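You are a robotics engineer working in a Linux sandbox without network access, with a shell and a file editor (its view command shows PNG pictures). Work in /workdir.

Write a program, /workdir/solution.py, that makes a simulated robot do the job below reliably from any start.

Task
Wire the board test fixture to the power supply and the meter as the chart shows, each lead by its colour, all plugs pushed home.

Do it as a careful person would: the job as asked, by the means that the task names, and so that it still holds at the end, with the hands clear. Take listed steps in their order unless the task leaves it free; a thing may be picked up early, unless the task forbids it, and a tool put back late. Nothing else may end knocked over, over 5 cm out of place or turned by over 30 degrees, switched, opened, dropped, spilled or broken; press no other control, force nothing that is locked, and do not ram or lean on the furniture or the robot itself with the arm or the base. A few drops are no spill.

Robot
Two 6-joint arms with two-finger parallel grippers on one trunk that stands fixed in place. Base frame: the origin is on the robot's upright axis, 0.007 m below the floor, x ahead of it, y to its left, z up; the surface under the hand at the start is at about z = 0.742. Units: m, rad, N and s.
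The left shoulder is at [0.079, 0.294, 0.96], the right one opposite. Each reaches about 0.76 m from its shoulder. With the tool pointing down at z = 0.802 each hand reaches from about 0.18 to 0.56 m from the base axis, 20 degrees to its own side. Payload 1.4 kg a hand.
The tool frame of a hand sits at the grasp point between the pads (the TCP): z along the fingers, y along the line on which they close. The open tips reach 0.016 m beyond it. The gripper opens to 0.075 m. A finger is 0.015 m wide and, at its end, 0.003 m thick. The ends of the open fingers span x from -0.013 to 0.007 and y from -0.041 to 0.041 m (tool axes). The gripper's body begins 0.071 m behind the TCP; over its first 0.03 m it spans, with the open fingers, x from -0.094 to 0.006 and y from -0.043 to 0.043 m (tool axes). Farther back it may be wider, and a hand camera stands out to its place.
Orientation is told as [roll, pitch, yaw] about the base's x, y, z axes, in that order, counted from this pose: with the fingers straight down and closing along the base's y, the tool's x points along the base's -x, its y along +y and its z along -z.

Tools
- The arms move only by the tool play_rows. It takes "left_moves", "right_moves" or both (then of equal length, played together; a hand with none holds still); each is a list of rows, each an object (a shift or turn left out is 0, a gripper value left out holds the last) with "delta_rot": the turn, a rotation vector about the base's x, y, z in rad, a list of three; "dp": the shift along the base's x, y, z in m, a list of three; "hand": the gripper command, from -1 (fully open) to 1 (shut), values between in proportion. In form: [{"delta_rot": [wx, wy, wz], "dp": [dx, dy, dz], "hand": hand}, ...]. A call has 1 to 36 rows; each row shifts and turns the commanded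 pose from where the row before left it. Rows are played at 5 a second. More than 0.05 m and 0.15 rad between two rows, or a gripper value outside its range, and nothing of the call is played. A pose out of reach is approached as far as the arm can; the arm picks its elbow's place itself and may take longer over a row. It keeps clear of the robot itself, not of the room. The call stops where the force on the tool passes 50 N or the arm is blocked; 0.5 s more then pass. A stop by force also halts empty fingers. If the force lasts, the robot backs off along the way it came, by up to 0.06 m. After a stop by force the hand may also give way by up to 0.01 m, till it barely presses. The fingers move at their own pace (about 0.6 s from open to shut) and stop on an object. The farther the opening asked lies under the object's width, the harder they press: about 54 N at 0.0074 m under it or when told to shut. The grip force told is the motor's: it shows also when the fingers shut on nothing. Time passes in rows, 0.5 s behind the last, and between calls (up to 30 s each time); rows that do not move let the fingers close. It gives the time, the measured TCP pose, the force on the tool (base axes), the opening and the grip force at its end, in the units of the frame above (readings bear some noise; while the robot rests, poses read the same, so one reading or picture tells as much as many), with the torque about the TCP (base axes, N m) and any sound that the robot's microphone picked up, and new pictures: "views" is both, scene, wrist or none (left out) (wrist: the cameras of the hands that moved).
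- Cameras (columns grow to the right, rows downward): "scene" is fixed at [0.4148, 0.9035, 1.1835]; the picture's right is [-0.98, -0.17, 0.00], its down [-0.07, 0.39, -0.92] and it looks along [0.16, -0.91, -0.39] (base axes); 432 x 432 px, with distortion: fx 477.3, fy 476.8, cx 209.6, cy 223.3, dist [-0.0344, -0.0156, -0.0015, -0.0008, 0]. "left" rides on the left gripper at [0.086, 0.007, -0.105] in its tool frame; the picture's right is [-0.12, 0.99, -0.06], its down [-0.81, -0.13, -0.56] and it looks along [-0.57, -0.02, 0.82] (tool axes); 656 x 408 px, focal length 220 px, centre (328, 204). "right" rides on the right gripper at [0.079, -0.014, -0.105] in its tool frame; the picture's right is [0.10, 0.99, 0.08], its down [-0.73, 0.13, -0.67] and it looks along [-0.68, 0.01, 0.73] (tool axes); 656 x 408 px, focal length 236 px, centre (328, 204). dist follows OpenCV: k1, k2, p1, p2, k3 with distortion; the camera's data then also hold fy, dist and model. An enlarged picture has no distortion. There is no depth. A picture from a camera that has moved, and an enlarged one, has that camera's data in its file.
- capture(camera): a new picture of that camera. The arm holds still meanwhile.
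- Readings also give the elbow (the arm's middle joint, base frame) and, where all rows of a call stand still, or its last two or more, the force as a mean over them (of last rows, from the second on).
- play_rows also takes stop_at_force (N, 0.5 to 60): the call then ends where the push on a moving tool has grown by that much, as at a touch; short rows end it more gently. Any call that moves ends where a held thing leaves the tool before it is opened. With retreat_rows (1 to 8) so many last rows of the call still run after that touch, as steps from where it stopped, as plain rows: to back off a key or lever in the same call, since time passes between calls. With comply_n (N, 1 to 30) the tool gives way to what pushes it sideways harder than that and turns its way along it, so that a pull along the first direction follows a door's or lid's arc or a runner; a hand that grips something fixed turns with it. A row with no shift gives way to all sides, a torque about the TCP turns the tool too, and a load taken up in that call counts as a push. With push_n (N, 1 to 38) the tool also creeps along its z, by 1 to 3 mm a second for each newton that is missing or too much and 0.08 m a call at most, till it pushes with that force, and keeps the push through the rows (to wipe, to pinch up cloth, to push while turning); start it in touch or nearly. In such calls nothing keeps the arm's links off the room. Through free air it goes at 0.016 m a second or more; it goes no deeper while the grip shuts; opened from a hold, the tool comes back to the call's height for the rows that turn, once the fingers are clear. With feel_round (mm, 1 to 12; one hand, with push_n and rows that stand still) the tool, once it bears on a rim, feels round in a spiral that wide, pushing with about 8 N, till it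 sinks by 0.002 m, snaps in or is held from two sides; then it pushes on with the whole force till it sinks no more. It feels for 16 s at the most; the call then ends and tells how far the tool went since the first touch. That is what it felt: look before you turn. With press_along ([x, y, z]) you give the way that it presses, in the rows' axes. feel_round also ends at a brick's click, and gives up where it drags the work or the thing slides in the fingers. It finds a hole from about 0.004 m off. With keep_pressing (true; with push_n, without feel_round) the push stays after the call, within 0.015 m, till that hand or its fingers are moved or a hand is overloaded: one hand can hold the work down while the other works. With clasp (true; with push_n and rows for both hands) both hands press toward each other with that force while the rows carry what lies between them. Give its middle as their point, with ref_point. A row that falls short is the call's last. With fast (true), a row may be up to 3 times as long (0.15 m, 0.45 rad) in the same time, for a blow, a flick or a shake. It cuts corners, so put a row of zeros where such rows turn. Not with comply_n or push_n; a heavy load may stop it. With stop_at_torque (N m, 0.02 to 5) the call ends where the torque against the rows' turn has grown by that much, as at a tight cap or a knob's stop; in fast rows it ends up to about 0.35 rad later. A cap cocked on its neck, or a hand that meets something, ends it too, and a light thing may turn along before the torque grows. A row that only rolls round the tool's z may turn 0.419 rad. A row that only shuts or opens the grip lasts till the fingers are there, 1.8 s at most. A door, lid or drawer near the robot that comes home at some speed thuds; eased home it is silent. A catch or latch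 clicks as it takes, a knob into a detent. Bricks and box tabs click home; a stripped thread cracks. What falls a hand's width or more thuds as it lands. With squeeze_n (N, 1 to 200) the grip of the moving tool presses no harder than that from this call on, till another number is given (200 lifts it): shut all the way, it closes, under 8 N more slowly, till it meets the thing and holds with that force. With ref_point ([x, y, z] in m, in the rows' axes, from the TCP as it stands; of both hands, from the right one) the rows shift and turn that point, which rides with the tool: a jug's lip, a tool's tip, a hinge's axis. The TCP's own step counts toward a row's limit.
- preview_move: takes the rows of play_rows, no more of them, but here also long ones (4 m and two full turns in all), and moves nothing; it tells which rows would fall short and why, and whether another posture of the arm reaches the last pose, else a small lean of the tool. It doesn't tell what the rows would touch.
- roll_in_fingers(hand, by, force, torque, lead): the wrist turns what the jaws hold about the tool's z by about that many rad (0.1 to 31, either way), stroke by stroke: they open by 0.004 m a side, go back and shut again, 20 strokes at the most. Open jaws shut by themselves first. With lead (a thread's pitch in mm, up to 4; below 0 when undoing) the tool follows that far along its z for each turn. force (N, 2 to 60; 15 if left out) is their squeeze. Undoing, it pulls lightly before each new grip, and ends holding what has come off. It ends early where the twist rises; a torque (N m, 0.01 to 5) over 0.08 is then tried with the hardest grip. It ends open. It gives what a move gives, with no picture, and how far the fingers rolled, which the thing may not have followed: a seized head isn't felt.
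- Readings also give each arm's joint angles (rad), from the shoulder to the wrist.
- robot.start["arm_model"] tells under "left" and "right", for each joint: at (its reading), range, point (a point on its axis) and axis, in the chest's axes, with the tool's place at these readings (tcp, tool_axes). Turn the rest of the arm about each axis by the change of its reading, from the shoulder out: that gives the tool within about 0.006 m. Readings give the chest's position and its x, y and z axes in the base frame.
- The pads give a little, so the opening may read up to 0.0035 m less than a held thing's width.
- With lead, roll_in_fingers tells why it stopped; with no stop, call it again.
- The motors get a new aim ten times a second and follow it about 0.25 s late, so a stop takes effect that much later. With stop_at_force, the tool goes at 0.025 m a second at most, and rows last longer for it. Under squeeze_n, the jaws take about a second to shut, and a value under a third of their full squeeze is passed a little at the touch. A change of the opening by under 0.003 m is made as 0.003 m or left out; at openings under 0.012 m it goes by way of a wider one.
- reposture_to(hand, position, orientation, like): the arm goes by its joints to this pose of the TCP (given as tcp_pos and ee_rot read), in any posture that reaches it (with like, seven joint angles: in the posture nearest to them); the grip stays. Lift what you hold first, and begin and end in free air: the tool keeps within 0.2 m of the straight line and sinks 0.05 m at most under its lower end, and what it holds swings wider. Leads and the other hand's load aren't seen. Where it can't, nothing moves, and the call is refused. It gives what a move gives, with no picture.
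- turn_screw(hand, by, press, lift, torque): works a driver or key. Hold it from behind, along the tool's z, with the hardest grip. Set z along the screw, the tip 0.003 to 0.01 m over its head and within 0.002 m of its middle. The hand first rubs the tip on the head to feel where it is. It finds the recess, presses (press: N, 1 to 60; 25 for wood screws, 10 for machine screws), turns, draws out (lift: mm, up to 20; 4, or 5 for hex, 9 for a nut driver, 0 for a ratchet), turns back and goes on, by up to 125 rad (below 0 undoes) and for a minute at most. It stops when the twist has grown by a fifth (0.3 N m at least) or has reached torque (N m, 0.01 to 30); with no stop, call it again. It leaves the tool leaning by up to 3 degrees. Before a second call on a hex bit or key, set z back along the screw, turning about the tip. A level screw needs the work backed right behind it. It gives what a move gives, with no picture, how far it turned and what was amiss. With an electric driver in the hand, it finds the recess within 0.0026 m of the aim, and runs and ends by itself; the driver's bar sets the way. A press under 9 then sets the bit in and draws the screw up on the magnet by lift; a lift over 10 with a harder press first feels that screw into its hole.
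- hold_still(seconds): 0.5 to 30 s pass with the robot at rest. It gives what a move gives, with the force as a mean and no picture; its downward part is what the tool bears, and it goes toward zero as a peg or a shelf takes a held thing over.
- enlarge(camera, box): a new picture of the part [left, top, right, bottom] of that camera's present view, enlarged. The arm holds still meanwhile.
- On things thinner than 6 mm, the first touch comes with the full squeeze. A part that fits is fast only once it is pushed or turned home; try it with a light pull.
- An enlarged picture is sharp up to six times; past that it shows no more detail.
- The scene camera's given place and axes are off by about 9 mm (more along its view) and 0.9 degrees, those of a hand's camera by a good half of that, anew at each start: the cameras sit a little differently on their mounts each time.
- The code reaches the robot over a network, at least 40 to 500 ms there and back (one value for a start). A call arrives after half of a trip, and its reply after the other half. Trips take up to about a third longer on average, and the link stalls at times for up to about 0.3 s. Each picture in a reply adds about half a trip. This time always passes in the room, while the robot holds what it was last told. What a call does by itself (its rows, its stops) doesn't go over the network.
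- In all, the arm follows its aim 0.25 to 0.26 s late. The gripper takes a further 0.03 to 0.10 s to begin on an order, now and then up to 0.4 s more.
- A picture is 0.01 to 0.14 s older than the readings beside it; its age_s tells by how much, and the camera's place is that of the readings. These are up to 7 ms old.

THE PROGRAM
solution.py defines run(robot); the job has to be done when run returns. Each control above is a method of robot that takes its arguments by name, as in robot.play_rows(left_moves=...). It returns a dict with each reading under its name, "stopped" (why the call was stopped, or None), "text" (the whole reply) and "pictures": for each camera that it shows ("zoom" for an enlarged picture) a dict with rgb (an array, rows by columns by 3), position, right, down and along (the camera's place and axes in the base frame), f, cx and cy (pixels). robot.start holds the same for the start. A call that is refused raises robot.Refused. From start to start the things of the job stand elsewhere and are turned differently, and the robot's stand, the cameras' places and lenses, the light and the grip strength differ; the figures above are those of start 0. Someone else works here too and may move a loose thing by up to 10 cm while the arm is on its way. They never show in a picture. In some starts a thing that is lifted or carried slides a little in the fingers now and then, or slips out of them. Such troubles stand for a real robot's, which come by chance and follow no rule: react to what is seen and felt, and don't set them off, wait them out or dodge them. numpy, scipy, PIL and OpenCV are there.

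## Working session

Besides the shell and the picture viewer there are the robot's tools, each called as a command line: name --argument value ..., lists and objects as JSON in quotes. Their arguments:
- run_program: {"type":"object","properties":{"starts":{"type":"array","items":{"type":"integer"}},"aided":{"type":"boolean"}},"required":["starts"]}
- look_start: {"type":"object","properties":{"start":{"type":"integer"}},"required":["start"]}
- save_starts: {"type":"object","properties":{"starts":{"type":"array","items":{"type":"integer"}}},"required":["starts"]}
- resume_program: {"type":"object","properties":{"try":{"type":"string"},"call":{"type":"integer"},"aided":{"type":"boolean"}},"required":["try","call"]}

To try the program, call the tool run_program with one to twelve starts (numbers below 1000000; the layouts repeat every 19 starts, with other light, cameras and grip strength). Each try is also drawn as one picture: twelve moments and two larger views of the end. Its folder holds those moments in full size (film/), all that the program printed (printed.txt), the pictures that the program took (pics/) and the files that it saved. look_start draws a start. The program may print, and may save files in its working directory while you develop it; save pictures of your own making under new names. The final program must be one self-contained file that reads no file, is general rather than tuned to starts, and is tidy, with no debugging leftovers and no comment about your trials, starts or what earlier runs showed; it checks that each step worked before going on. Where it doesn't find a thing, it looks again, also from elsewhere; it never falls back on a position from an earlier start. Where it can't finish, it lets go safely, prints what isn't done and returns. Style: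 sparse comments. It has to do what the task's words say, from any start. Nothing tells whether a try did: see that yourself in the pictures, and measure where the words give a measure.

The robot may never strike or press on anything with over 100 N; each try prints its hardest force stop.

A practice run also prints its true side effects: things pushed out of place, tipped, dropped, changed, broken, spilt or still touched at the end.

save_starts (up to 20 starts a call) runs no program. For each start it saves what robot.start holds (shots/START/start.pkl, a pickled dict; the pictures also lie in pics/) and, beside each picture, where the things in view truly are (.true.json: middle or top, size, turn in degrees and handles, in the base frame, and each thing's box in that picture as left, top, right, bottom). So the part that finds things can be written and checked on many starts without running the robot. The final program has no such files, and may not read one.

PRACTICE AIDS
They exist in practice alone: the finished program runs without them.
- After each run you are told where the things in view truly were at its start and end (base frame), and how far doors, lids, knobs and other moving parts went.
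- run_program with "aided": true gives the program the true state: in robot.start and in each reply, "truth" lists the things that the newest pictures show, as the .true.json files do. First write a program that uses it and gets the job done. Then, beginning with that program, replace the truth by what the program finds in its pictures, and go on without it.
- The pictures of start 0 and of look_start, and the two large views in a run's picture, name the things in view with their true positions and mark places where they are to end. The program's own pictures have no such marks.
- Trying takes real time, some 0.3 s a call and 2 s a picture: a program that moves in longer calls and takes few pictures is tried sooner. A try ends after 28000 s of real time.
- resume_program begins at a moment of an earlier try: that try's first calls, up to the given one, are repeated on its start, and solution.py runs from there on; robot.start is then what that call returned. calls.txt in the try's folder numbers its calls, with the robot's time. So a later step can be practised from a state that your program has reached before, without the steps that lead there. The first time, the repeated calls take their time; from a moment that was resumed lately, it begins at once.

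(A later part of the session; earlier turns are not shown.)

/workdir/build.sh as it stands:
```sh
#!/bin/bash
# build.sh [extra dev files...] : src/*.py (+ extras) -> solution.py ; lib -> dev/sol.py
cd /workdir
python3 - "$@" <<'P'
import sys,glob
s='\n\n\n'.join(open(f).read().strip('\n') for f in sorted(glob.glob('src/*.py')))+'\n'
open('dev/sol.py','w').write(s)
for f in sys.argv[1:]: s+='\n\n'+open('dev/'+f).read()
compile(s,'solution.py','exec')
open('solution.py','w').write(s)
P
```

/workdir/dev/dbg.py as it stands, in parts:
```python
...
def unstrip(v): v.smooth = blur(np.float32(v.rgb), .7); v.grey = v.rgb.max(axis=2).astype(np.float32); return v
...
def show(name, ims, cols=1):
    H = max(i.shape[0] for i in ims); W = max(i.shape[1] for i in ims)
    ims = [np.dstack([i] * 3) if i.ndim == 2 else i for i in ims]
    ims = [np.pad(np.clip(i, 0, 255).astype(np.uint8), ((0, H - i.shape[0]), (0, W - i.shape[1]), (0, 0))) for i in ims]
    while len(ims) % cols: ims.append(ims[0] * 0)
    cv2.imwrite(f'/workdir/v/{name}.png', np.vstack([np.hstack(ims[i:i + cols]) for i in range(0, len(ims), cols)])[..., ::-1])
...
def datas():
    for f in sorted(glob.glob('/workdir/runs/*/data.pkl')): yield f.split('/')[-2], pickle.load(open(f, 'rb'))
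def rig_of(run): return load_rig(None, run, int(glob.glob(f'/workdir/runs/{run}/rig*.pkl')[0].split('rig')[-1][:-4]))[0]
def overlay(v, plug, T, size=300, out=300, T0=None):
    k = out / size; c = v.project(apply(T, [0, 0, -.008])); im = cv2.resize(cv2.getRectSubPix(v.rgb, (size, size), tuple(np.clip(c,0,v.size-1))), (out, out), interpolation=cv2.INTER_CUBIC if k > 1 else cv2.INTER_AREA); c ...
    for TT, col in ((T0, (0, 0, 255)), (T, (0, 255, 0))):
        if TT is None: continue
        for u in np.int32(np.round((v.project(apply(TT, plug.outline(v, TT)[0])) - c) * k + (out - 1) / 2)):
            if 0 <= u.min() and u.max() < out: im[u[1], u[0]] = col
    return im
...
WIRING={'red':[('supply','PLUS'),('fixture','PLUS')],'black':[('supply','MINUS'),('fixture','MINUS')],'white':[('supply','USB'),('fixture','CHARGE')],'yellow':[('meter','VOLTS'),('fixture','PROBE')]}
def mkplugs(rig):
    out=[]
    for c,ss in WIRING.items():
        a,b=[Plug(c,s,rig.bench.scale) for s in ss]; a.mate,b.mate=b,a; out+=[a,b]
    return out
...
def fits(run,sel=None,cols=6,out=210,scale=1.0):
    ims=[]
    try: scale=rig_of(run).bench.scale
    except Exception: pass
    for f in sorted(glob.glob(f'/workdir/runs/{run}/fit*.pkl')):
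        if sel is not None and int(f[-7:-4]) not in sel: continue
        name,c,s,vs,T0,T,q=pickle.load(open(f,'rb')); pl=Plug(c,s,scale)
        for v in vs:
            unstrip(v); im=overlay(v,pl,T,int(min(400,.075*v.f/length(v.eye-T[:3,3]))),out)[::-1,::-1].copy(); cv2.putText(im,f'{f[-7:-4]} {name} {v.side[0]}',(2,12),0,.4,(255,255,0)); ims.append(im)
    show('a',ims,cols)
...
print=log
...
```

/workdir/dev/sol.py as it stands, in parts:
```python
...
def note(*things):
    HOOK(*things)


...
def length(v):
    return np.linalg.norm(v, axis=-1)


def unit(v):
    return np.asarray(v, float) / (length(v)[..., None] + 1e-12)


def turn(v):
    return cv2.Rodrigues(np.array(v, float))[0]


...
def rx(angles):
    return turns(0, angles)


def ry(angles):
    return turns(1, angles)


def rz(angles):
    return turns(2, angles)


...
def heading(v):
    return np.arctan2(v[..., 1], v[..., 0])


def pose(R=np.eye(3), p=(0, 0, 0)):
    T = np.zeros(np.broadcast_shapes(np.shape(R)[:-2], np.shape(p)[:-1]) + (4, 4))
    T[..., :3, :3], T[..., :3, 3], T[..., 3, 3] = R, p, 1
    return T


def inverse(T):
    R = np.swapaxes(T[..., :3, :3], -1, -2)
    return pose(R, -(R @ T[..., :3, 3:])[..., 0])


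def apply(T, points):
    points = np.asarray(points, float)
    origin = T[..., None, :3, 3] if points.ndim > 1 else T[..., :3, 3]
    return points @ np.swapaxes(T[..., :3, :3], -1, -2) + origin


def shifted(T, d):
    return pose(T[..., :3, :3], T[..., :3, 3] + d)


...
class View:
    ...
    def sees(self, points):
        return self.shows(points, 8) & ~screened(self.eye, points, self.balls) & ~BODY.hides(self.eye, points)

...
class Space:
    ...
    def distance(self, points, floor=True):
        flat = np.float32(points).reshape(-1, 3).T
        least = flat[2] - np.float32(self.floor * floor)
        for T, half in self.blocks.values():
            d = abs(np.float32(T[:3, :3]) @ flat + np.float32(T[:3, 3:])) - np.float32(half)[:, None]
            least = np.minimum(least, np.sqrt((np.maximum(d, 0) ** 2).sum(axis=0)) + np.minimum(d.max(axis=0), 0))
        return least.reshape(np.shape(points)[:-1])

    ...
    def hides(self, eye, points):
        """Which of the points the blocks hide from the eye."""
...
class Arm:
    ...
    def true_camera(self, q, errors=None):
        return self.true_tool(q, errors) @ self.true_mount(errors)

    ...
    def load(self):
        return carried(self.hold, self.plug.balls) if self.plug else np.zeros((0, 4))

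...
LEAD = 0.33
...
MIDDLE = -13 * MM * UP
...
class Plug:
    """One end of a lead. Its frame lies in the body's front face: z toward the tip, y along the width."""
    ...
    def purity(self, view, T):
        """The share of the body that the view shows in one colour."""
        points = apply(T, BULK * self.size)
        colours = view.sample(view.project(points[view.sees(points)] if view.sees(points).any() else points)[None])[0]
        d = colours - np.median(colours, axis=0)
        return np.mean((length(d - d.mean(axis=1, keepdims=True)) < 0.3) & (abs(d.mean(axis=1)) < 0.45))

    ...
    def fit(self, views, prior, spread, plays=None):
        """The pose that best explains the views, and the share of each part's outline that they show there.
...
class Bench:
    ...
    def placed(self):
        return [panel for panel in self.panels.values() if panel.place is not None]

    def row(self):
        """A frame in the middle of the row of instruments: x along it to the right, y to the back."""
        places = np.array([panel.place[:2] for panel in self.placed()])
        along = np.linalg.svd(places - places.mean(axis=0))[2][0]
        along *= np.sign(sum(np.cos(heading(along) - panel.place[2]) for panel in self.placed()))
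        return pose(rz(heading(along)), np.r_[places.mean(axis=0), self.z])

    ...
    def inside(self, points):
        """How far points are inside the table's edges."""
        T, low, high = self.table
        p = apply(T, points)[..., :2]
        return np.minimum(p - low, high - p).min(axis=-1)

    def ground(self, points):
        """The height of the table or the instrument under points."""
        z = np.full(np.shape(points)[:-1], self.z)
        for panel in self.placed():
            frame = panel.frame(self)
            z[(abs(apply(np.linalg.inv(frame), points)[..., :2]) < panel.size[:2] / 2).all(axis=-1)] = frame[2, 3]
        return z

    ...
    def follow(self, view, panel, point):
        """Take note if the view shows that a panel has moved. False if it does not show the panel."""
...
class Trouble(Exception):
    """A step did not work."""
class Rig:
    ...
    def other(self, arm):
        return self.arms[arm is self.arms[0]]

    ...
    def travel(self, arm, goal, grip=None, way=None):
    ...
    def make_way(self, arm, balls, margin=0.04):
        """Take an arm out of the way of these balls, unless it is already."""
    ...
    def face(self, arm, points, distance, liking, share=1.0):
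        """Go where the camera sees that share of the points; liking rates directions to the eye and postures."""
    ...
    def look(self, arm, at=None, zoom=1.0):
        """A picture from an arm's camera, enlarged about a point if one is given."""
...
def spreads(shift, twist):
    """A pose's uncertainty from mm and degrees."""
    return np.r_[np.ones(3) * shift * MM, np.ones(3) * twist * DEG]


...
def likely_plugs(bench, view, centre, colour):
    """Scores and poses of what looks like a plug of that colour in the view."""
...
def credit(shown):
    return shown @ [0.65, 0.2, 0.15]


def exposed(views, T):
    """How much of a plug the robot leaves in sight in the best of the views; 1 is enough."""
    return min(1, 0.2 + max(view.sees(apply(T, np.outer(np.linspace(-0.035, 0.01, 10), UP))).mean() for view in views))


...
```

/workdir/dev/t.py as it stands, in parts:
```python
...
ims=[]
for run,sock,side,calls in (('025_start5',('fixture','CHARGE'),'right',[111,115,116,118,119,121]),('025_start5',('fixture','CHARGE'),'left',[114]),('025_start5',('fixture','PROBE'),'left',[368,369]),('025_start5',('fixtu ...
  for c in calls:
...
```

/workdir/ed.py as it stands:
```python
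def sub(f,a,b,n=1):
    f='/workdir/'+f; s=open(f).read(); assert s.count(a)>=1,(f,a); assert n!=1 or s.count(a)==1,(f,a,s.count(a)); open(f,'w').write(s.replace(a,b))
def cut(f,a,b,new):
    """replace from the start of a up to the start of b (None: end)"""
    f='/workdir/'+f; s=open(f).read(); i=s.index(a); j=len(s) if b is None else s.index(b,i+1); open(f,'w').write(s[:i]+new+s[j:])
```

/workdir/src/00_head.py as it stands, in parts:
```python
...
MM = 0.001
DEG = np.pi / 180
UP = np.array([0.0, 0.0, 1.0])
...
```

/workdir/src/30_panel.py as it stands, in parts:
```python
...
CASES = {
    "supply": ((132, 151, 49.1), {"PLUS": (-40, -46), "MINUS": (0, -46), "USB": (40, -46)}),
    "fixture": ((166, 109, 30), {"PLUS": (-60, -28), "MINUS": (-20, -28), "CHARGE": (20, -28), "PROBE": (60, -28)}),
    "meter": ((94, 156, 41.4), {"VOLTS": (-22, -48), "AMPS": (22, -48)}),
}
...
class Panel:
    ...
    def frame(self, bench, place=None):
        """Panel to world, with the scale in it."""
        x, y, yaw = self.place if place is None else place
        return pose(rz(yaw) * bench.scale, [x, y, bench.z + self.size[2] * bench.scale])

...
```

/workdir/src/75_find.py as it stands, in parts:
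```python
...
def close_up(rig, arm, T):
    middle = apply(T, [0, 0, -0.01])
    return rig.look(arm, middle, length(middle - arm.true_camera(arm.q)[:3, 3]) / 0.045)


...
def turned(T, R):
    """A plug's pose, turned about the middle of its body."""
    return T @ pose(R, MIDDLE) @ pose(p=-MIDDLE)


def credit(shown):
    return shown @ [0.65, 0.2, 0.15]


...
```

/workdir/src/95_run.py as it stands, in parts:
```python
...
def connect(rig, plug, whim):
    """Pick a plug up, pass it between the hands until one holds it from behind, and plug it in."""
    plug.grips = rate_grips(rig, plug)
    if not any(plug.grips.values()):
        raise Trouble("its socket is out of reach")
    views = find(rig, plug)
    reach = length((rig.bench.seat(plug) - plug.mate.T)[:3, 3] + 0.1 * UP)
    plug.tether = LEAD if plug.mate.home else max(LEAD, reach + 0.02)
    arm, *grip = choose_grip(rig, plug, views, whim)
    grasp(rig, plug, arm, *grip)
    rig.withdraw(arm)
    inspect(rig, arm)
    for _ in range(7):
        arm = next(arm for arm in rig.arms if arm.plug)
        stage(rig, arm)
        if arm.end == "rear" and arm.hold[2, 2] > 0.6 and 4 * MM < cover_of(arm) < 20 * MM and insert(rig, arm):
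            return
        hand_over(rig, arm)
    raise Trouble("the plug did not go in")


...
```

```bash
cd /workdir && cat src/35_chart.py; head -80 runs/025_start23/log.txt
```

```text
# ---------------------------------------------------------------- the chart

# Where each socket's line ends on the chart, in mm from the middle of its lower edge.
TERMINALS = {
    ("supply", "PLUS"): (-70, 192), ("supply", "MINUS"): (-70, 150), ("supply", "USB"): (-70, 108),
    ("meter", "VOLTS"): (-70, 30), ("fixture", "PLUS"): (70, 192), ("fixture", "MINUS"): (70, 150),
    ("fixture", "CHARGE"): (70, 108), ("fixture", "PROBE"): (70, 30),
}
INKS = {"red": (0.9, 0.25, 0.25), "black": (0.25, 0.25, 0.25), "white": (1.0, 1.0, 1.0), "yellow": (1.0, 0.8, 0.25)}


def ripple(image):
    return blur(image, 0.8) - blur(image, 3)


class Chart:
    """The wiring chart. Its place is x, y and yaw of the middle of its lower edge, and its scale."""

    def __init__(self):
        self.ink = np.float32(unpack(CHART_PRINT, 149, 210))
        self.place = None
        self.lines = {}

    @staticmethod
    def frame(place, z):
        return pose(rz(place[2]) @ rx(60 * DEG) * place[3], [place[0], place[1], z + 2 * MM])

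    def sheet(self, view, image, place, z, dot, width=0.42):
        plane = self.frame(place, z) @ pose(np.diag([dot, -dot, dot]), [(dot - width) / 2, 0.298 - dot / 2, 0])
        flat, valid = view.flatten(image, plane, (round(width / dot), round(0.298 / dot)))
        return flat * (valid if flat.ndim == 2 else valid[..., None])

    def locate(self, view, z, middle, yaw):
        """Look for the chart behind a point, facing about that way. True if it is there."""
        shade, free = -np.log(blur(view.grey, 0.7) + 15), np.float32(view.unhidden())

        def match(place, dot, width=0.42):
            model = ripple(cv2.resize(self.ink, (round(0.42 / dot), round(0.298 / dot)), interpolation=cv2.INTER_AREA))
            valid = cv2.erode(self.sheet(view, free, place, z, dot, width), np.ones((7, 7)))
            flat = np.clip(ripple(self.sheet(view, shade, place, z, dot, width)), -0.25, 0.25) * valid
            near = np.float32(blur(abs(model), 2) > 0.02)
            power = cv2.matchTemplate(flat ** 2, near, cv2.TM_CCORR)[0] + 0.5
            return cv2.matchTemplate(flat, model, cv2.TM_CCORR)[0] / np.sqrt(power * (model ** 2).sum())

        def search():
            for angle, depth, scale in itertools.product(yaw + np.arange(-32, 33, 4) * DEG, np.arange(0.05, 0.36, 0.012),
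                                                         (0.95, 1.0, 1.05, 1.1)):
                scores = match(np.r_[middle + rz(angle)[:2, 1] * depth, angle, scale], 6 * MM, 0.84)
                aside = (np.argmax(scores) * 6 * MM - 0.21) * scale
                yield scores.max(), np.r_[middle + rz(angle)[:2, :2] @ [aside, depth], angle, scale]

        place = max(search(), key=lambda guess: guess[0])[1] if self.place is None else self.place
        for dot in (6 * MM, 2 * MM):
            simplex = place + np.vstack([np.zeros(4), np.diag([1, 1, 4, 3]) * dot])
            fit = minimize(lambda x: -match(x, dot)[0], place, method="Nelder-Mead",
                           options={"initial_simplex": simplex, "maxfev": 200})
            place = fit.x
        self.score = -fit.fun
        if -fit.fun > 0.5:
            self.place = place
        return -fit.fun > 0.5

    def read(self, view, z):
        """Note the colour of the line at each socket that the view shows together with its name."""
        rgb = self.sheet(view, np.float32(view.rgb), self.place, z, 2 * MM)
        free = self.sheet(view, view.unhidden(), self.place, z, 2 * MM)
        for socket, (x, y) in TERMINALS.items():
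            row, column = 148 - y // 2, 105 + x // 2
            word = np.s_[row - 7:row + 8, 14:56] if x < 0 else np.s_[row - 7:row + 8, 154:198]
            if not free[row - 7:row + 8, column - 3:column + 4].all() or free[word].mean() < 0.8:
                continue
            if np.corrcoef(ripple(rgb.max(axis=2))[word].ravel(), ripple(self.ink)[word].ravel())[0, 1] < -0.5:
                ink = rgb[row:row + 2, column - 3:column + 4].mean(axis=(0, 1))
                paper = rgb[row + 5:row + 8, column - 3:column + 4].mean(axis=(0, 1))
                self.lines[socket] = (ink + 5) / (paper + 5)

    def wiring(self):
        """The two sockets that the chart joins with each colour."""
        wiring = {colour: [] for colour in INKS}
        for sockets in (list(TERMINALS)[:4], list(TERMINALS)[4:]):
            misfit = [length(np.log(self.lines[socket] / list(INKS.values()))) ** 2 for socket in sockets]
            for row, colour in zip(*linear_sum_assignment(misfit)):
                wiring[list(INKS)[colour]].append(sockets[row])
        return wiring
@45 t110 w>fCHARGE
saved at 45
  0 best white d [ 0.3 -0.7  0.6] [ 2.6 -4.1 -0.9] q [0.93 0.88 0.84]
  1 best white d [-1.3 -0.2  0.1] [0.  3.6 1.4] q [0.92 0.61 0.77]
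  2 best white d [0.1 1.  1.2] [0.3 0.2 0.2] q [0.93 0.69 0.84]
  3 best white d [ 0.1 -0.1  0.6] [0.2 0.1 0.1] q [0.87 0.71 0.76]
 @57 right rear a85 r0 p[20.3 -0.1 14.1] w 0.0116 cover 14.1
saved at 57
  4 best white d [ 0.7 -0.4  0.8] [0.4 1.  0.2] q [0.89 0.52 0.86]
  5 best white d [-0.8 -0.5 -0.5] [-0.5 -0.3 -0.8] q [0.83 0.   0.62]
  6 best white d [ 0.3  0.1 -0.3] [-0.2  0.1 -0.2] q [0.61 0.   0.5 ]
  7 best white d [ 0.6 -1.  -0.5] [-0.2  0.1  0.1] q [0.71 0.56 0.7 ]
 @70 left front a-160 r90 p[-1.2  0.6  9.6] w 0.0065 cover 8.5
saved at 70
white lead to fixture CHARGE: the other hand can't take the plug
@74 t180 w>fCHARGE
saved at 74
  8 best white d [-1.2 -4.2 -0.6] [-0.7  0.1 -2.6] q [0.85 0.86 0.67]
  9 best white d [ 0.1 -2.5  0.2] [11.7 -1.3 -0.2] q [0.92 0.68 0.71]
  10 best white d [ 1.1 -0.1 -1.9] [0.4 0.2 0. ] q [0.88 0.47 0.75]
  11 best white d [-0.2 -1.  -1.4] [ 1.4 -0.5  0.2] q [0.8  0.   0.49]
 @87 right front a106 r90 p[-4.3 -0.2 11.1] w 0.0067 cover 8.1
saved at 87
  12 best white d [ 0.2  0.  -0.1] [ 0.4  0.5 -0.2] q [0.55 0.   0.7 ]
  13 best white d [ 0.2  0.3 -0.3] [ 0.   0.5 -0.3] q [0.55 0.   0.7 ]
  14 best white d [0.4 0.  1. ] [-1.3  0.6  1. ] q [0.79 0.68 0.  ]
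  15 best white d [-1.4 -1.1  1.8] [-0.   0.4  1.4] q [0.69 0.6  0.  ]
  16 best white d [0.  0.4 2.8] [-0.3  1.5 -0.3] q [0.8  0.49 0.54]
 @100 left rear a35 r-0 p[13.4  0.4 30.6] w 0.0113 cover 16.2
saved at 100
  17 best white d [ 2.   0.3 -0.7] [ 0.3 -2.3 -0.6] q [0.87 0.62 0.7 ]
  18 best white d [-0.1 -0.1 -0.6] [-0.3  1.3 -0.8] q [0.8  0.69 0.68]
  19 best white d [-0.  -0.   0.2] [0.2 0.  0. ] q [0.89 0.55 0.62]
    hover [-0.9  0.2 -2.9]
    6 [-0.2 -0.3  1.1] [-1.8  1.2  6. ]
    9 [ 0.  -0.8  2.3] [ 0.6 -0.3  9.3]
    13 [ 0.3 -1.8  2.8] [-2.   1.3 10.9]
  20 best white d [ 0.  -0.1  0.4] [ 0.2 -0.1 -0. ] q [0.86 0.62 0.5 ]
    seen [-1.5 -0.2 -4.3]
  21 best white d [ 0.2 -0.1  0.7] [ 0.5  0.3 -0.1] q [0.87 0.49 0.66]
    hover [-1.   0.1 -1.1]
    6 [-0.3 -0.3  1.9] [0.  0.2 5.1]
    9 [ 0.6 -0.1  2.1] [-0.2 -0.4  6.5]
    13 [ 1.5 -0.9  2.9] [-0.8  1.7 12.4]
  22 best white d [-0.   0.   0.2] [-0. -0.  0.] q [0.88 0.61 0.65]
    seen [-0.5  0.9 -5.2]
  23 best white d [-0.8  0.3 -1.2] [-1.2 -0.6 -0.1] q [0.88 0.6  0.6 ]
  24 best white d [ 0.4  0.2 -0.6] [0.1 1.2 1.1] q [0.79 0.56 0.67]
  25 best white d [0.  0.1 0.4] [-0.2  0.1 -0. ] q [0.87 0.7  0.63]
    hover [-0.1 -0.2 -1.4]
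    6 [ 0.2 -0.1  1.6] [-0.8  1.   4.7]
    9 [ 0.9 -0.3  2.6] [0.5 0.8 5.5]
    13 [ 1.4 -0.8  3.3] [-0.5  0.4 11.2]
  26 best white d [-0.   0.   0.2] [-0.  0. -0.] q [0.86 0.62 0.42]
    seen [-0.3  0.2 -4.5]
  27 best white d [-0.1  0.   0.2] [-0.2 -0.1  0. ] q [0.9  0.69 0.66]
    hover [-0.4  0.6 -2.2]
    6 [ 2.  -0.6  0.9] [0.4 1.1 5.3]
    9 [ 2.5 -0.9  1.2] [0.8 2.3 9.3]
    13 [ 3.1 -1.2  1.5] [ 0.2  0.7 13.7]
  28 best white d [-0.   0.   0.1] [-0.  0. -0.] q [0.79 0.62 0.61]
    seen [ 0.7  1.7 -6.4]
  29 best white d [-0.1  0.   0.2] [ 0.1 -0.   0. ] q [0.79 0.64 0.54]
    hover [-1.3  0.  -2.1]
    6 [ 0.  -0.6  1.3] [0.  1.  3.9]
    9 [ 0.2 -0.8  1.6] [1.6 0.2 7.9]
    13 [ 0.6 -1.1  2.1] [ 0.1 -0.1 10.6]
  30 best white d [ 0.  -0.1  0.4] [ 0.3 -0.1  0. ] q [0.83 0.67 0.71]
    seen [-1.9 -1.1 -5.1]
  31 best white d [ 0.3 -0.8 -0.7] [-0.7  1.7 -0.3] q [0.9  0.55 0.53]
  32 best white d [-0.5  0.  -0.6] [0.  0.9 0.6] q [0.8 0.6 0.6]
  33 best white d [-0.1  0.   0.2] [0.  0.1 0. ] q [0.87 0.59 0.63]
    hover [ 0.1 -0.1 -2.7]
    6 [ 1.  -1.5  0.9] [ 0.  -0.4  5.6]
    9 [ 1.3 -1.8  1.4] [-1.9  0.6  7.6]
    13 [ 2.1 -0.9  2.3] [-1.1 -0.4 12.5]
  34 best white d [-0.1  0.   0. ] [ 0. -0.  0.] q [0.86 0.55 0.61]
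    seen [-0.5 -0.7 -5.3]
  35 best white d [-0.1  0.   0.1] [ 0. -0.  0.] q [0.87 0.61 0.45]
    hover [-0.4  0.7 -2.8]
```

View /workdir/start0/pics/000_scene.png

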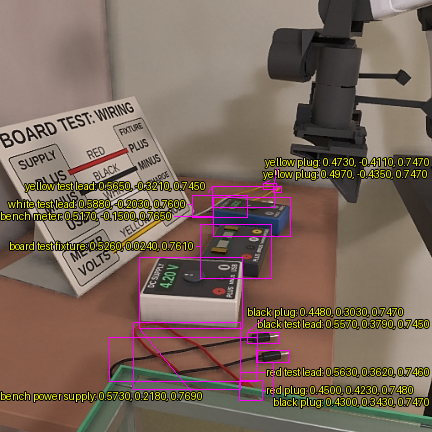

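```bash
cd /workdir && cat > dev/t16.py <<'E'
from dbg import *
R=pickle.load(open('/tmp/fits.pkl','rb')); rows=[]; t0=time.time(); miss=[]
for n,D in datas():
    rig=rig_of(n); b=rig.bench; b.table[1][1]=min(b.table[1][1],-.18)
    for vi,v in enumerate(D['survey'][:4]+D['tiles']):
        unstrip(v); c=apply(b.row(),[-.3 if v.side=='left' else .3,0,0])
        for col in ('red','black','white','yellow'):
            F=likely_plugs(b,v,c,col)
            truths=[T for nn,pl,T,_,_ in R if nn==n and pl.colour==col]
            pl=Plug(col,WIRING[col][0],b.scale)
            for sc,f in F:
                T,q=pl.fit([v],f,spreads(3,6))
                d=min([length(apply(f,MIDDLE)-apply(t,MIDDLE)) for t in truths],default=1)
                rows.append((n,vi,col,len(truths),d,sc,q,pl.purity(v,T),exposed([v],T),length(v.eye-T[:3,3])/v.f,overlay(v,pl,T,int(max(40,.075*v.f/length(v.eye-T[:3,3]))),150)))
    print(n,len(rows),time.time()-t0)
pickle.dump(rows,open('/tmp/rows.pkl','wb'))
E
cd dev && time python3 t16.py
```

```text
020_start19 277 32.13378071784973
020_start29 564 65.13283061981201
020_start35 854 93.46834301948547
021_start21 1146 121.50590658187866
021_start22 1450 149.2694160938263
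021_start25 1747 177.55818390846252
021_start30 1880 194.694402217865
021_start33 2148 220.5117964744568
021_start36 2434 250.99070692062378
real	4m12.134s
user	6m41.832s
sys	0m1.653s
```

```bash
cd /workdir/dev && cat > t17.py <<'E'
from dbg import *
rows=pickle.load(open('/tmp/rows.pkl','rb'))
def geo(q): return np.prod((q+.1)**[.6,.2,.2])-.1
for nm,sel in (('survey',lambda r:r[1]<4),('tiles',lambda r:r[1]>=4)):
  rr=[r for r in rows if sel(r)]
  pos=[r for r in rr if r[4]<.008]; neg=[r for r in rr if r[4]>.03 and r[3]==2]
  print(nm,len(pos),len(neg),'res',np.percentile([r[9]*1e3 for r in pos],[5,50,95]))
  for name,f in (('sc',lambda r:r[5]),('credit',lambda r:credit(r[6])),('geo',lambda r:geo(r[6])),('pur',lambda r:r[7]),('old',lambda r:r[5]+credit(r[6])*r[8]),('new',lambda r:r[5]+geo(r[6])*r[7]*r[8]),('prod',lambda r:r[5]*geo(r[6])*r[7]*r[8])):
    print(' ',name,np.percentile([f(r) for r in pos],[2,10,25,50]).round(2),np.percentile([f(r) for r in neg],[50,90,97,99,100]).round(2))
f=lambda r:r[5]*geo(r[6])*r[7]*r[8]
neg=sorted([r for r in rows if r[4]>.03 and r[3]==2],key=lambda r:-f(r))[:24]; pos=sorted([r for r in rows if r[4]<.008 and r[1]>=4],key=f)[:48:2]
ims=[]
for r in neg+pos:
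    im=r[-1].copy(); cv2.putText(im,f'{r[2][0]} {r[5]:.2f} {geo(r[6]):.2f} {r[7]:.2f}',(2,12),0,.4,(255,255,0)); ims.append(im)
show('a',ims,8)
E
python3 t17.py
```

```text
survey 93 673 res [1.3695 1.7232 2.3176]
  sc [0.68 0.77 0.88 1.08] [0.77 0.92 0.99 1.04 1.15]
  credit [0.26 0.46 0.65 0.78] [0.4  0.55 0.65 0.67 0.72]
  geo [0.25 0.42 0.61 0.76] [0.33 0.47 0.53 0.57 0.64]
  pur [0.76 0.89 0.97 1.  ] [1. 1. 1. 1. 1.]
  old [1.11 1.36 1.6  1.82] [1.14 1.36 1.47 1.55 1.85]
  new [1.03 1.3  1.54 1.77] [1.05 1.28 1.36 1.42 1.79]
  prod [0.17 0.31 0.54 0.73] [0.21 0.35 0.4  0.45 0.74]
tiles 174 1198 res [0.8177 1.2985 1.7667]
  sc [0.76 0.84 0.96 1.15] [0.77 0.94 1.03 1.09 1.22]
  credit [0.26 0.45 0.61 0.77] [0.35 0.49 0.57 0.62 0.7 ]
  geo [0.24 0.4  0.53 0.76] [0.29 0.45 0.51 0.56 0.62]
  pur [0.75 0.85 0.96 1.  ] [0.95 1.   1.   1.   1.  ]
  old [1.16 1.34 1.57 1.81] [1.09 1.35 1.45 1.5  1.67]
  new [1.05 1.23 1.55 1.8 ] [1.   1.25 1.35 1.42 1.57]
  prod [0.17 0.28 0.53 0.78] [0.18 0.31 0.37 0.42 0.56]
```

View /workdir/v/a.png

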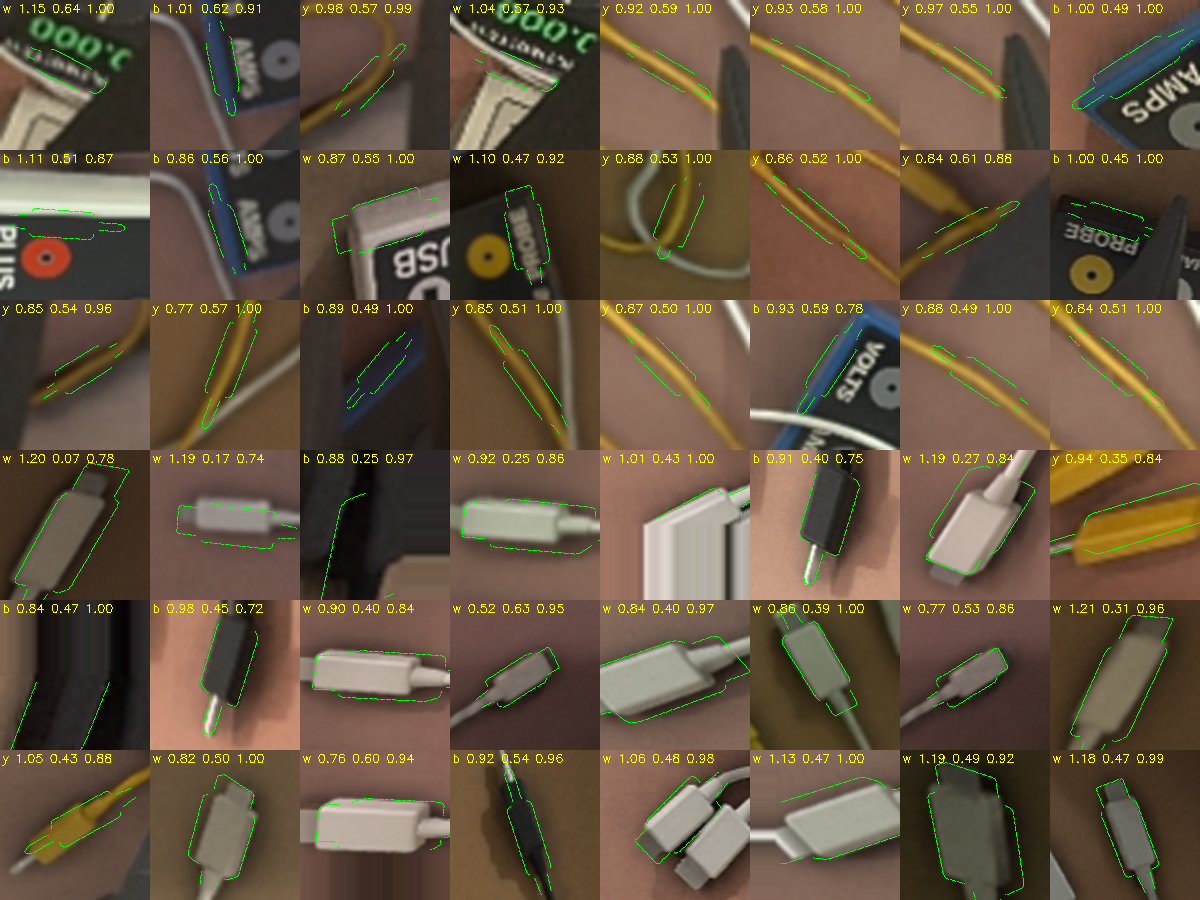

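```bash
cd /workdir/dev && cat > t18.py <<'E'
from dbg import *
def geo(q): return np.prod((q+.1)**[.6,.2,.2])-.1
ims=[]
for run in ('025_start23','025_start5'):
    sc=rig_of(run).bench.scale
    for f in sorted(glob.glob(f'/workdir/runs/{run}/fit*.pkl')):
        name,c,s,vs,T0,T,q=pickle.load(open(f,'rb')); pl=Plug(c,s,sc)
        if len(vs)==2 and vs[0].side==vs[1].side:
            for v in vs: unstrip(v)
            own=[pl.fit([v],T,spreads(2,2)) for v in vs]
            g=[geo(x[1]) for x in own]; p=[pl.purity(v,x[0]) for v,x in zip(vs,own)]
            v=vs[0]; im=overlay(v,pl,T,int(min(400,.075*v.f/length(v.eye-T[:3,3]))),150)
            cv2.putText(im,f'{f[-7:-4]} {geo(q):.2f} {g[0]:.2f} {g[1]:.2f}',(2,12),0,.4,(255,255,0)); cv2.putText(im,f'{p[0]:.2f} {p[1]:.2f}',(2,26),0,.4,(255,255,0)); ims.append((geo(q)*np.mean(p),im))
ims.sort(key=lambda x:x[0]); print(np.round([x[0] for x in ims],2)); show('a',[x[1] for x in ims[:40]],8)
E
python3 t18.py
```

```text
[0.19 0.23 0.24 0.26 0.27 0.28 0.28 0.29 0.3  0.31 0.31 0.38 0.44 0.44 0.47 0.47 0.62 0.65 0.65 0.67 0.68 0.68 0.68 0.71 0.71 0.72 0.72 0.72 0.73 0.77 0.78 0.79 0.79 0.8  0.8  0.81 0.82 0.82 0.83
 0.84 0.84]
```

View /workdir/v/a.png

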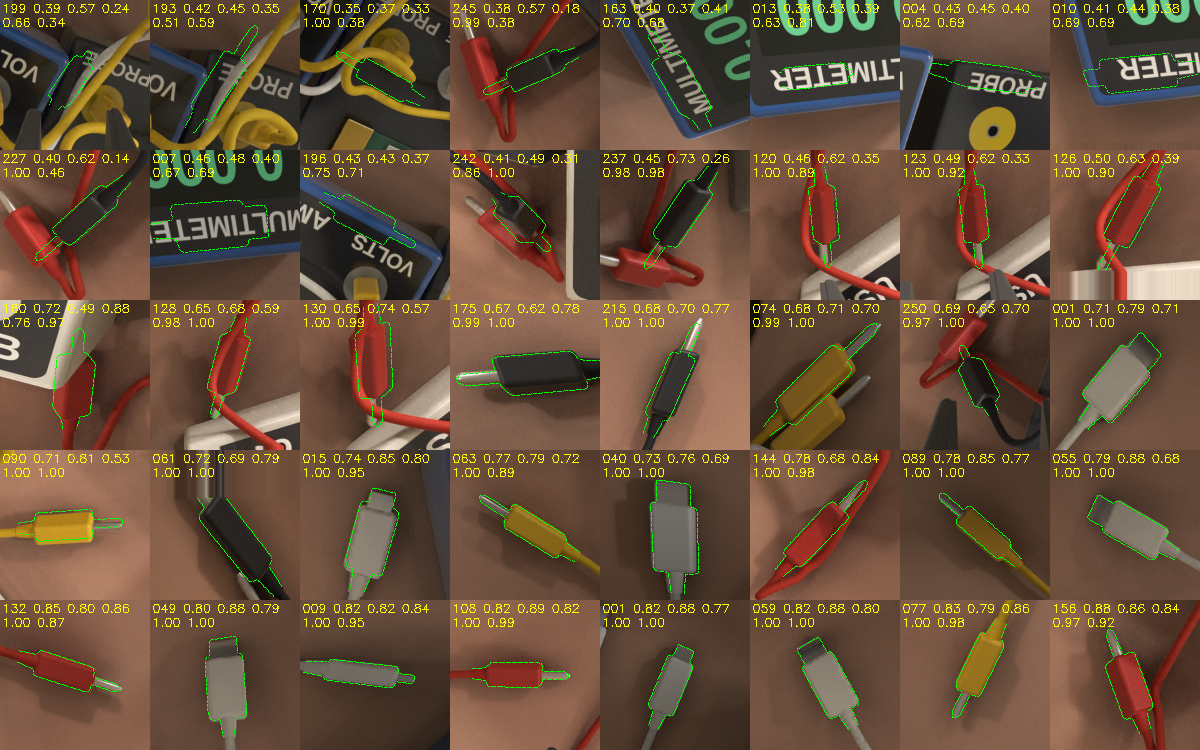

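```bash
cd /workdir/dev && python3 - <<'E'
from dbg import *
ims=[]
for run in ('025_start23','025_start5'):
    sc=rig_of(run).bench.scale
    for f in sorted(glob.glob(f'/workdir/runs/{run}/fit*.pkl')):
        if int(f[-7:-4]) not in (245,227,237,242,120,123,126,250): continue
        name,c,s,vs,T0,T,q=pickle.load(open(f,'rb')); pl=Plug(c,s,sc)
        if len(vs)==2 and vs[0].side==vs[1].side:
            print(run,f[-7:-4],T[:3,3],T[:3,2],rig_of(run).bench.z)
            for v in vs:
                unstrip(v); ims.append(overlay(v,pl,T,int(min(400,.09*v.f/length(v.eye-T[:3,3]))),240))
show('a',ims,4)
E
```

```text
025_start5 120 [0.2603 0.1488 0.7286] [ 0.8171 -0.5601 -0.1368] 0.7294776191222082
025_start5 123 [0.2569 0.1484 0.7479] [ 0.7945 -0.5288  0.2986] 0.7294776191222082
025_start5 126 [0.259  0.148  0.7374] [ 0.8288 -0.5594  0.016 ] 0.7294776191222082
025_start5 227 [0.4198 0.053  0.7312] [ 0.9451 -0.3097  0.1041] 0.7294776191222082
025_start5 237 [0.4196 0.0602 0.7358] [ 0.6334 -0.7292 -0.259 ] 0.7294776191222082
025_start5 242 [0.4269 0.0551 0.733 ] [0.2234 0.9154 0.3347] 0.7294776191222082
025_start5 245 [0.4198 0.0556 0.7287] [ 0.9018 -0.4022  0.1582] 0.7294776191222082
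025_start5 250 [0.4184 0.0582 0.7378] [ 0.6955 -0.3403 -0.6329] 0.7294776191222082
```

View /workdir/v/a.png

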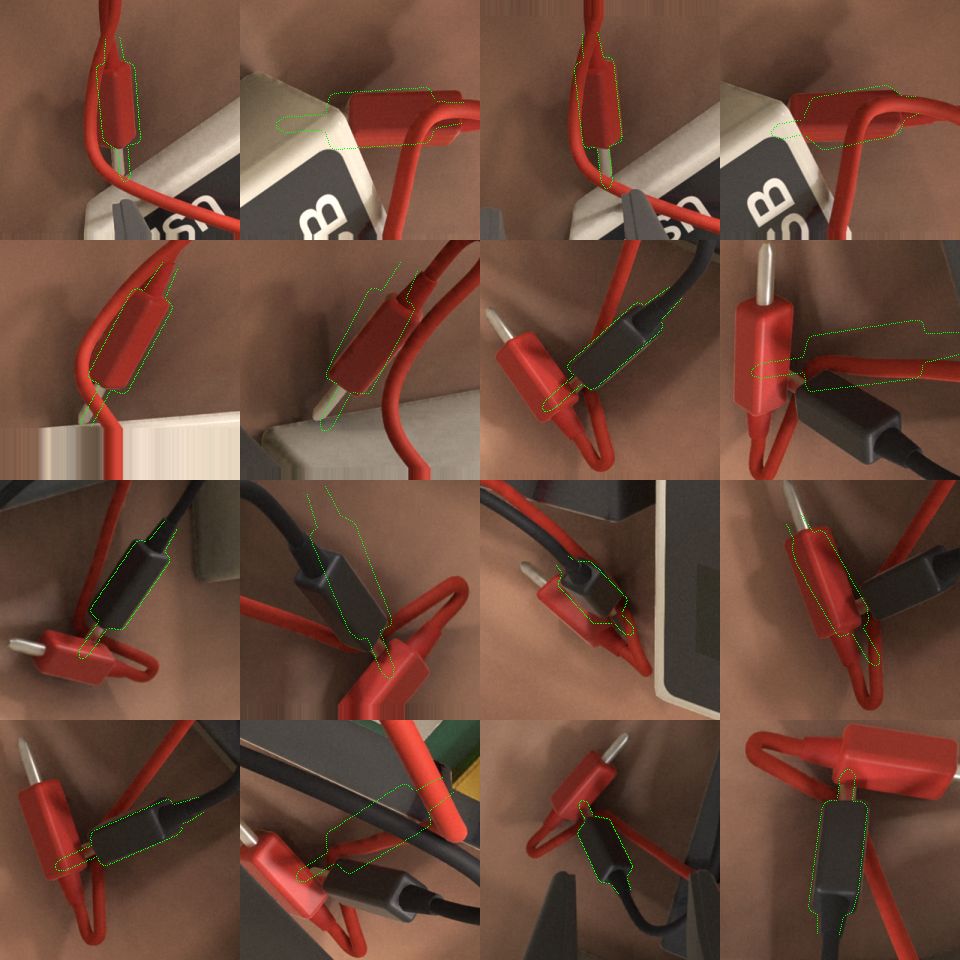

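```bash
cd /workdir && python3 - <<'E'
from ed import *
cut('src/75_find.py','def credit(shown):',None,'''def credit(plug, views, T, shown):
    """How well the views show what is in sight of a plug."""
    return shown @ [0.65, 0.2, 0.15]


def conviction(plug, views, T, shown):
    """How surely the views show a whole plug."""
    axis = apply(T, np.outer(np.linspace(-0.035, 0.01, 10), UP))
    exposed = min(1, 0.2 + max(view.sees(axis).mean() for view in views))
    return (np.prod((shown + 0.1) ** [0.6, 0.2, 0.2]) - 0.1) * exposed * max(plug.purity(view, T) for view in views)


def best_fit(views, guesses, spread, plays=None, rate=credit):
    """The plug, pose and rating that come out best from guesses of plug, pose and handicap."""
    fits = []
    for plug, guess, handicap in guesses:
        T, shown = plug.fit(views, guess, spread, plays)
        fits.append((plug, T, rate(plug, views, T, shown) - handicap, guess, shown))
    best = max(fits, key=lambda fit: fit[2])
    note("best", best[0], views, best[3], best[1], best[4])
    return best[:3]


def loose_ends(plug):
    """The kinds of plug that may lie about on this one's lead."""
    return [plug] if plug.kind == plug.mate.kind or plug.mate.standing else [plug, plug.mate]


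def candidates(bench, view, centre, plug):
    """Ratings and poses of what may be a plug of this one's lead."""
    rated = []
    for score, guess in likely_plugs(bench, view, centre, plug.colour):
        fits = [(end, [view], *end.fit([view], turned(guess, rx(flip)), spreads(3, 6)))
                for end in loose_ends(plug) for flip in (0, np.pi)]
        rated.append((score * max(conviction(*fit) for fit in fits), guess))
    return rated


def recognise(rig, arm, plug, guess, least):
    """Look closely and from two sides at what may be a plug. Returns which end it is, its pose and the views, or None."""
    def rate(end, views, T, shown):
        return conviction(end, views, T, shown) - 25 * max(rig.bench.z - 3 * MM - apply(T, end.parts[0])[:, 2].min(), 0)

    def liking(directions, q):
        return 0.4 * directions[:, 2] - abs(directions @ first - 0.75) - (directions @ last > 0.8) * (len(views) > 1)

    rolls = np.array([0, 45] if plug.kind == "banana" else [0, 45, 90, -45]) * DEG
    spread, plays = spreads(np.array([2, 3, 3]), np.array([8, 6, 12])), [1.5 * MM] * 2
    views = [close_up(rig, arm, guess)]
    guesses = [(end, turned(guess, rx(flip) @ rz(roll)), 0.05 * bool(roll))
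               for end in loose_ends(plug) for flip in (0, np.pi) for roll in rolls]
    end, T, score = best_fit(views, guesses, spread, None, conviction)
    if 0.2 < score < 0.6:
        guesses = [(end, turned(T, ry(pitch * DEG) @ rx(flip) @ rz(roll)), 0.03 * bool(pitch))
                   for pitch in range(-60, 61, 30) for flip in (0, np.pi) for roll in rolls]
        end, T, score = best_fit(views, guesses, 1.5 * spread, None, conviction)
    if score < least - 0.05:
        return None
    guess, first = T, unit(views[0].eye - T[:3, 3])
    points = apply(T, np.outer([-0.035, -0.02, -0.005, 0.01], UP)) + 4 * MM * UP
    for _ in range(2):
        last = unit(views[-1].eye - guess[:3, 3])
        if not rig.face(arm, points, (0.19, 0.28), liking, 0.75):
            break
        views[1:] = [close_up(rig, arm, guess)]
        guesses = [(end, turned(guess, rz(roll)), 0.02 * bool(roll)) for end in loose_ends(plug) for roll in rolls]
        guesses += [(end, shifted(guess, first * rise), 0.03) for rise in (-0.01, 0.01, 0.02, 0.03)]
        end, T, score = best_fit(views, guesses, spread, plays, rate)
        if score < 0.6:
            across = unit(np.cross(first @ guess[:3, :3], UP))
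            guesses = [(end, shifted(turned(guess, turn(across * tip * DEG)), first * rise), 0.03)
                       for tip in range(-80, 81, 20) for rise in (-0.008, 0.004, 0.016, 0.028, 0.04)]
            end, T, score = best_fit(views, guesses + [(end, T, 0)], 1.5 * spread, plays, rate)
            guesses = [(end, turned(T, rz(roll)), 0.02 * bool(roll)) for end in loose_ends(plug) for roll in rolls]
            end, T, score = best_fit(views, guesses, spread, plays, rate)
        if score > least:
            break
    taken = any(other.standing and length((other.T - T)[:3, 3]) < 8 * MM for other in rig.bench.plugs)
    return (end, T, views) if score > least and not taken else None


def glimpse(rig, plug):
    """Where the first pictures of the bench seem to show a plug of this one's lead."""
    bench, row = rig.bench, rig.bench.row()
    found = [(score, T) for view, _ in bench.sightings[:4]
             for score, T in candidates(bench, view, apply(row, [0.27 * view.arm.sign, 0, 0]), plug)
             if rig.space.distance(apply(T, MIDDLE), floor=False) > 0.01]
    return max(found, key=lambda guess: guess[0], default=(0, row))[1]


def find(rig, plug, weary):
    """Search the table for a plug, outward from where it was last. Notes its pose and returns close views of it.

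    If weary of the plug found before, one like it at the lead's other end comes first.
    """
    bench = rig.bench
    cells = apply(bench.row(), [(x, y, 0) for x in np.arange(-0.6, 0.6, 0.03) for y in np.arange(-0.3, 0.27, 0.03)])
    cells[:, 2] = bench.ground(cells) + 0.01
    near = length(cells - plug.mate.T[:3, 3]) < (LEAD + 0.15 if plug.mate.standing else np.inf)
    cells = cells[near & (bench.inside(cells) > 0) & (rig.space.distance(cells) > 3 * MM)]
    searched, start, refuted = np.zeros(len(cells)), apply(plug.T, MIDDLE), []
    for attempt in range(12):
        i = np.argmin(length(cells - start) + 0.35 * searched)
        centre, again = cells[i], searched[i] >= 1
        patch = cells[length(cells - centre) < 0.11]
        slant = unit(UP + rig.random.normal(0, 0.4, 3) * again)
        searched += 0.4 * (length(cells - centre) < 0.06)
        for arm in sorted(rig.arms, key=lambda arm: length(arm.shoulder - centre)):
            rig.make_way(rig.other(arm), np.array([np.r_[centre + 0.15 * UP, 0.12]]))
            if rig.face(arm, patch, (0.27, 0.42), lambda directions, q: directions @ slant - 0.05 * abs(q[:, 5]), 0.85):
                break
        view = rig.look(arm, patch.mean(axis=0), length(centre - arm.true_camera(arm.q)[:3, 3]) / 0.22)
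        searched += view.sees(cells) & ~rig.space.hides(view.eye, cells) & (length(cells - centre) < 0.28)
        for panel in bench.placed():
            if view.sees(apply(panel.frame(bench), np.pad(panel.patches.reshape(-1, 2), ((0, 0), (0, 1))))).mean() > 0.7:
                bench.follow(view, panel, np.mean(list(panel.sockets.values()), axis=0))
        guesses = candidates(bench, view, centre, plug) + [(0.41, plug.T)] * (weary and plug.seen and attempt == 0)
        guesses = [(score - (weary and not plug.mate.standing and length(apply(T, MIDDLE) - start) < 0.012), T)
                   for score, T in guesses if score > (0.2 if again else 0.4)]
        for _, T in sorted(guesses, key=lambda guess: -guess[0])[:4]:
            if sum(length(apply(T, MIDDLE) - place) < 7 * MM for place in refuted) <= again:
                refuted.append(apply(T, MIDDLE))
                if length(arm.q - view.q) > 0.05:
                    rig.travel(arm, view.q)
                found = recognise(rig, arm, plug, T, 0.42 if again else 0.5)
                if found:
                    end, end.T, views = found
                    end.seen = True
                    if not end.mate.seen:
                        end.mate.T = end.T
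                    if end is plug:
                        return views
    raise Trouble("could not find the plug")
''')
sub('src/95_run.py','views = find(rig, plug)','views = find(rig, plug, whim > 0)')
E
./build.sh && cat > dev/t19.py <<'E'
from dbg import *
R=pickle.load(open('/tmp/fits.pkl','rb')); t0=time.time()
for n,D in datas():
    rig=rig_of(n); b=rig.bench; b.table[1][1]=min(b.table[1][1],-.18)
    for v in D['survey'][:4]: unstrip(v); v.arm=[a for a in rig.arms if a.side==v.side][0]
    b.sightings=[(v,0) for v in D['survey'][:4]]; out=[]
    for p in mkplugs(rig)[::2]:
        T=glimpse(rig,p); truths=[t for nn,pl,t,_,_ in R if nn==n and pl.colour==p.colour]
        out.append((p.colour,round(1e3*min([length(apply(T,MIDDLE)-apply(t,MIDDLE)) for t in truths],default=1))))
    print(n,out,time.time()-t0)
E
cd dev && python3 t19.py
```

```text
020_start19 [('red', 6), ('black', 4), ('white', 2), ('yellow', 5)] 17.15004801750183
020_start29 [('red', 186), ('black', 3), ('white', 2), ('yellow', 4)] 37.09880185127258
020_start35 [('red', 4), ('black', 7), ('white', 200), ('yellow', 1)] 55.4477801322937
021_start21 [('red', 2), ('black', 554), ('white', 4), ('yellow', 3)] 74.56996488571167
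021_start22 [('red', 1), ('black', 114), ('white', 1), ('yellow', 3)] 92.25776362419128
021_start25 [('red', 62), ('black', 442), ('white', 180), ('yellow', 3)] 113.13148999214172
021_start30 [('red', 3), ('black', 5), ('white', 527), ('yellow', 403)] 128.69638562202454
021_start33 [('red', 1), ('black', 2), ('white', 3), ('yellow', 5)] 144.921395778656
021_start36 [('red', 95), ('black', 3), ('white', 214), ('yellow', 3)] 164.10048508644104
```

```bash
cd /workdir/dev && python3 - <<'E'
from dbg import *
import json
for s in range(19):
    T={}
    for f in glob.glob(f'/workdir/shots/{s}/**/*.true.json',recursive=True):
        d=json.load(open(f)); d=d if isinstance(d,list) else d.get('things',d)
        for t in d:
            c=t.get('centre') or t.get('middle'); T[t['name'],tuple(np.round(c,2))]=np.array(c)
    B=[[v for k,v in T.items() if n in k[0]][0] for n in CASES]; m=np.mean(B,0); a=unit((B[2]-B[0])*[1,1,0]); M=inverse(pose(rz(heading(a)),m))
    print(s,m[:2].round(2),round(heading(a)/DEG+90),' '.join(f"{k[0][0]}({apply(M,v)[0]*100:.0f},{apply(M,v)[1]*100:.0f})" for k,v in sorted(T.items()) if 'plug' in k[0]))
E
```

```text
0 [0.54 0.03] -9 b(-29,-15) b(-26,-13) r(-37,-15) r(-41,-13) w(30,-0) w(31,1) y(45,0) y(47,3)
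1 [ 0.38 -0.06] 4 b(-31,1) b(-36,3) r(-37,14) r(-37,18) w(20,-13) w(24,-12) y(36,-14) y(27,-8)
2 [ 0.36 -0.07] -12 b(-25,-16) b(-19,-13) r(-32,-19) r(-30,-9) w(13,14) w(18,16) y(39,4) y(36,7)
3 [ 0.53 -0.  ] -1 b(-28,-1) b(-34,6) r(-30,-16) r(-34,-14) w(29,-18) w(33,-15) y(36,-8) y(43,-3)
4 [0.36 0.03] -6 b(-36,-2) b(-35,1) r(-38,-17) r(-41,-12) w(32,-5) w(28,-5) y(33,9) y(35,9)
5 [0.34 0.02] -3 b(-33,4) b(-28,5) r(-43,4) r(-40,9) w(31,-10) w(23,-1) y(25,13) y(33,18)
6 [ 0.36 -0.04] -3 b(-30,-16) b(-29,-13) r(-36,-14) r(-39,-14) w(34,-14) w(28,-9) y(34,-7) y(29,3)
7 [0.39 0.02] -8 b(-33,3) b(-37,4) r(-31,-19) r(-26,-13) w(35,9) w(25,12) y(38,9) y(41,14)
8 [0.51 0.02] 8 b(-41,-7) b(-38,-0) r(-28,-14) r(-35,-13) w(33,-9) w(30,-7) y(38,-7) y(42,-4)
9 [ 0.54 -0.01] 3 b(-23,-12) b(-21,-10) r(-36,-13) r(-40,-14) w(29,-1) w(28,3) y(34,-23) y(31,-23)
10 [0.31 0.02] -4 b(-35,-5) b(-30,2) r(-39,-13) w(33,1) w(28,2) y(42,1) y(37,1)
11 [ 0.24 -0.34] -46 b(-27,10) b(-34,11) r(-34,-9) r(-44,-8)
12 [0.4  0.01] -5 b(-36,6) b(-27,8) r(-24,-21) r(-35,-16) w(31,-1) w(38,3) y(46,11) y(40,15)
13 [ 0.35 -0.02] 6 b(-34,-7) b(-28,-5) r(-47,-6) r(-41,3) w(33,-15) w(28,-14) y(33,-1) y(42,-0)
14 [0.55 0.01] 8 b(-29,-5) b(-28,-0) r(-37,-2) r(-41,1) w(27,-19) w(22,-12) y(46,-10) y(42,-6)
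15 [0.53 0.01] -11 b(-21,-19) b(-14,-15) r(-45,-9) r(-36,-7) w(36,-9) w(31,-8) y(33,10) y(37,12)
16 [0.36 0.03] 6 b(-26,15) b(-27,17) r(-45,11) r(-36,10) w(34,-17) w(27,-14) y(42,-4) y(41,-2)
17 [0.34 0.06] -7 b(-31,5) b(-38,6) w(29,-10) y(42,10) y(40,13)
18 [0.37 0.02] -2 b(-37,-16) b(-23,-13) r(-39,-11) r(-41,-7) w(39,-5) w(33,-0) y(43,-0) y(46,5)
```

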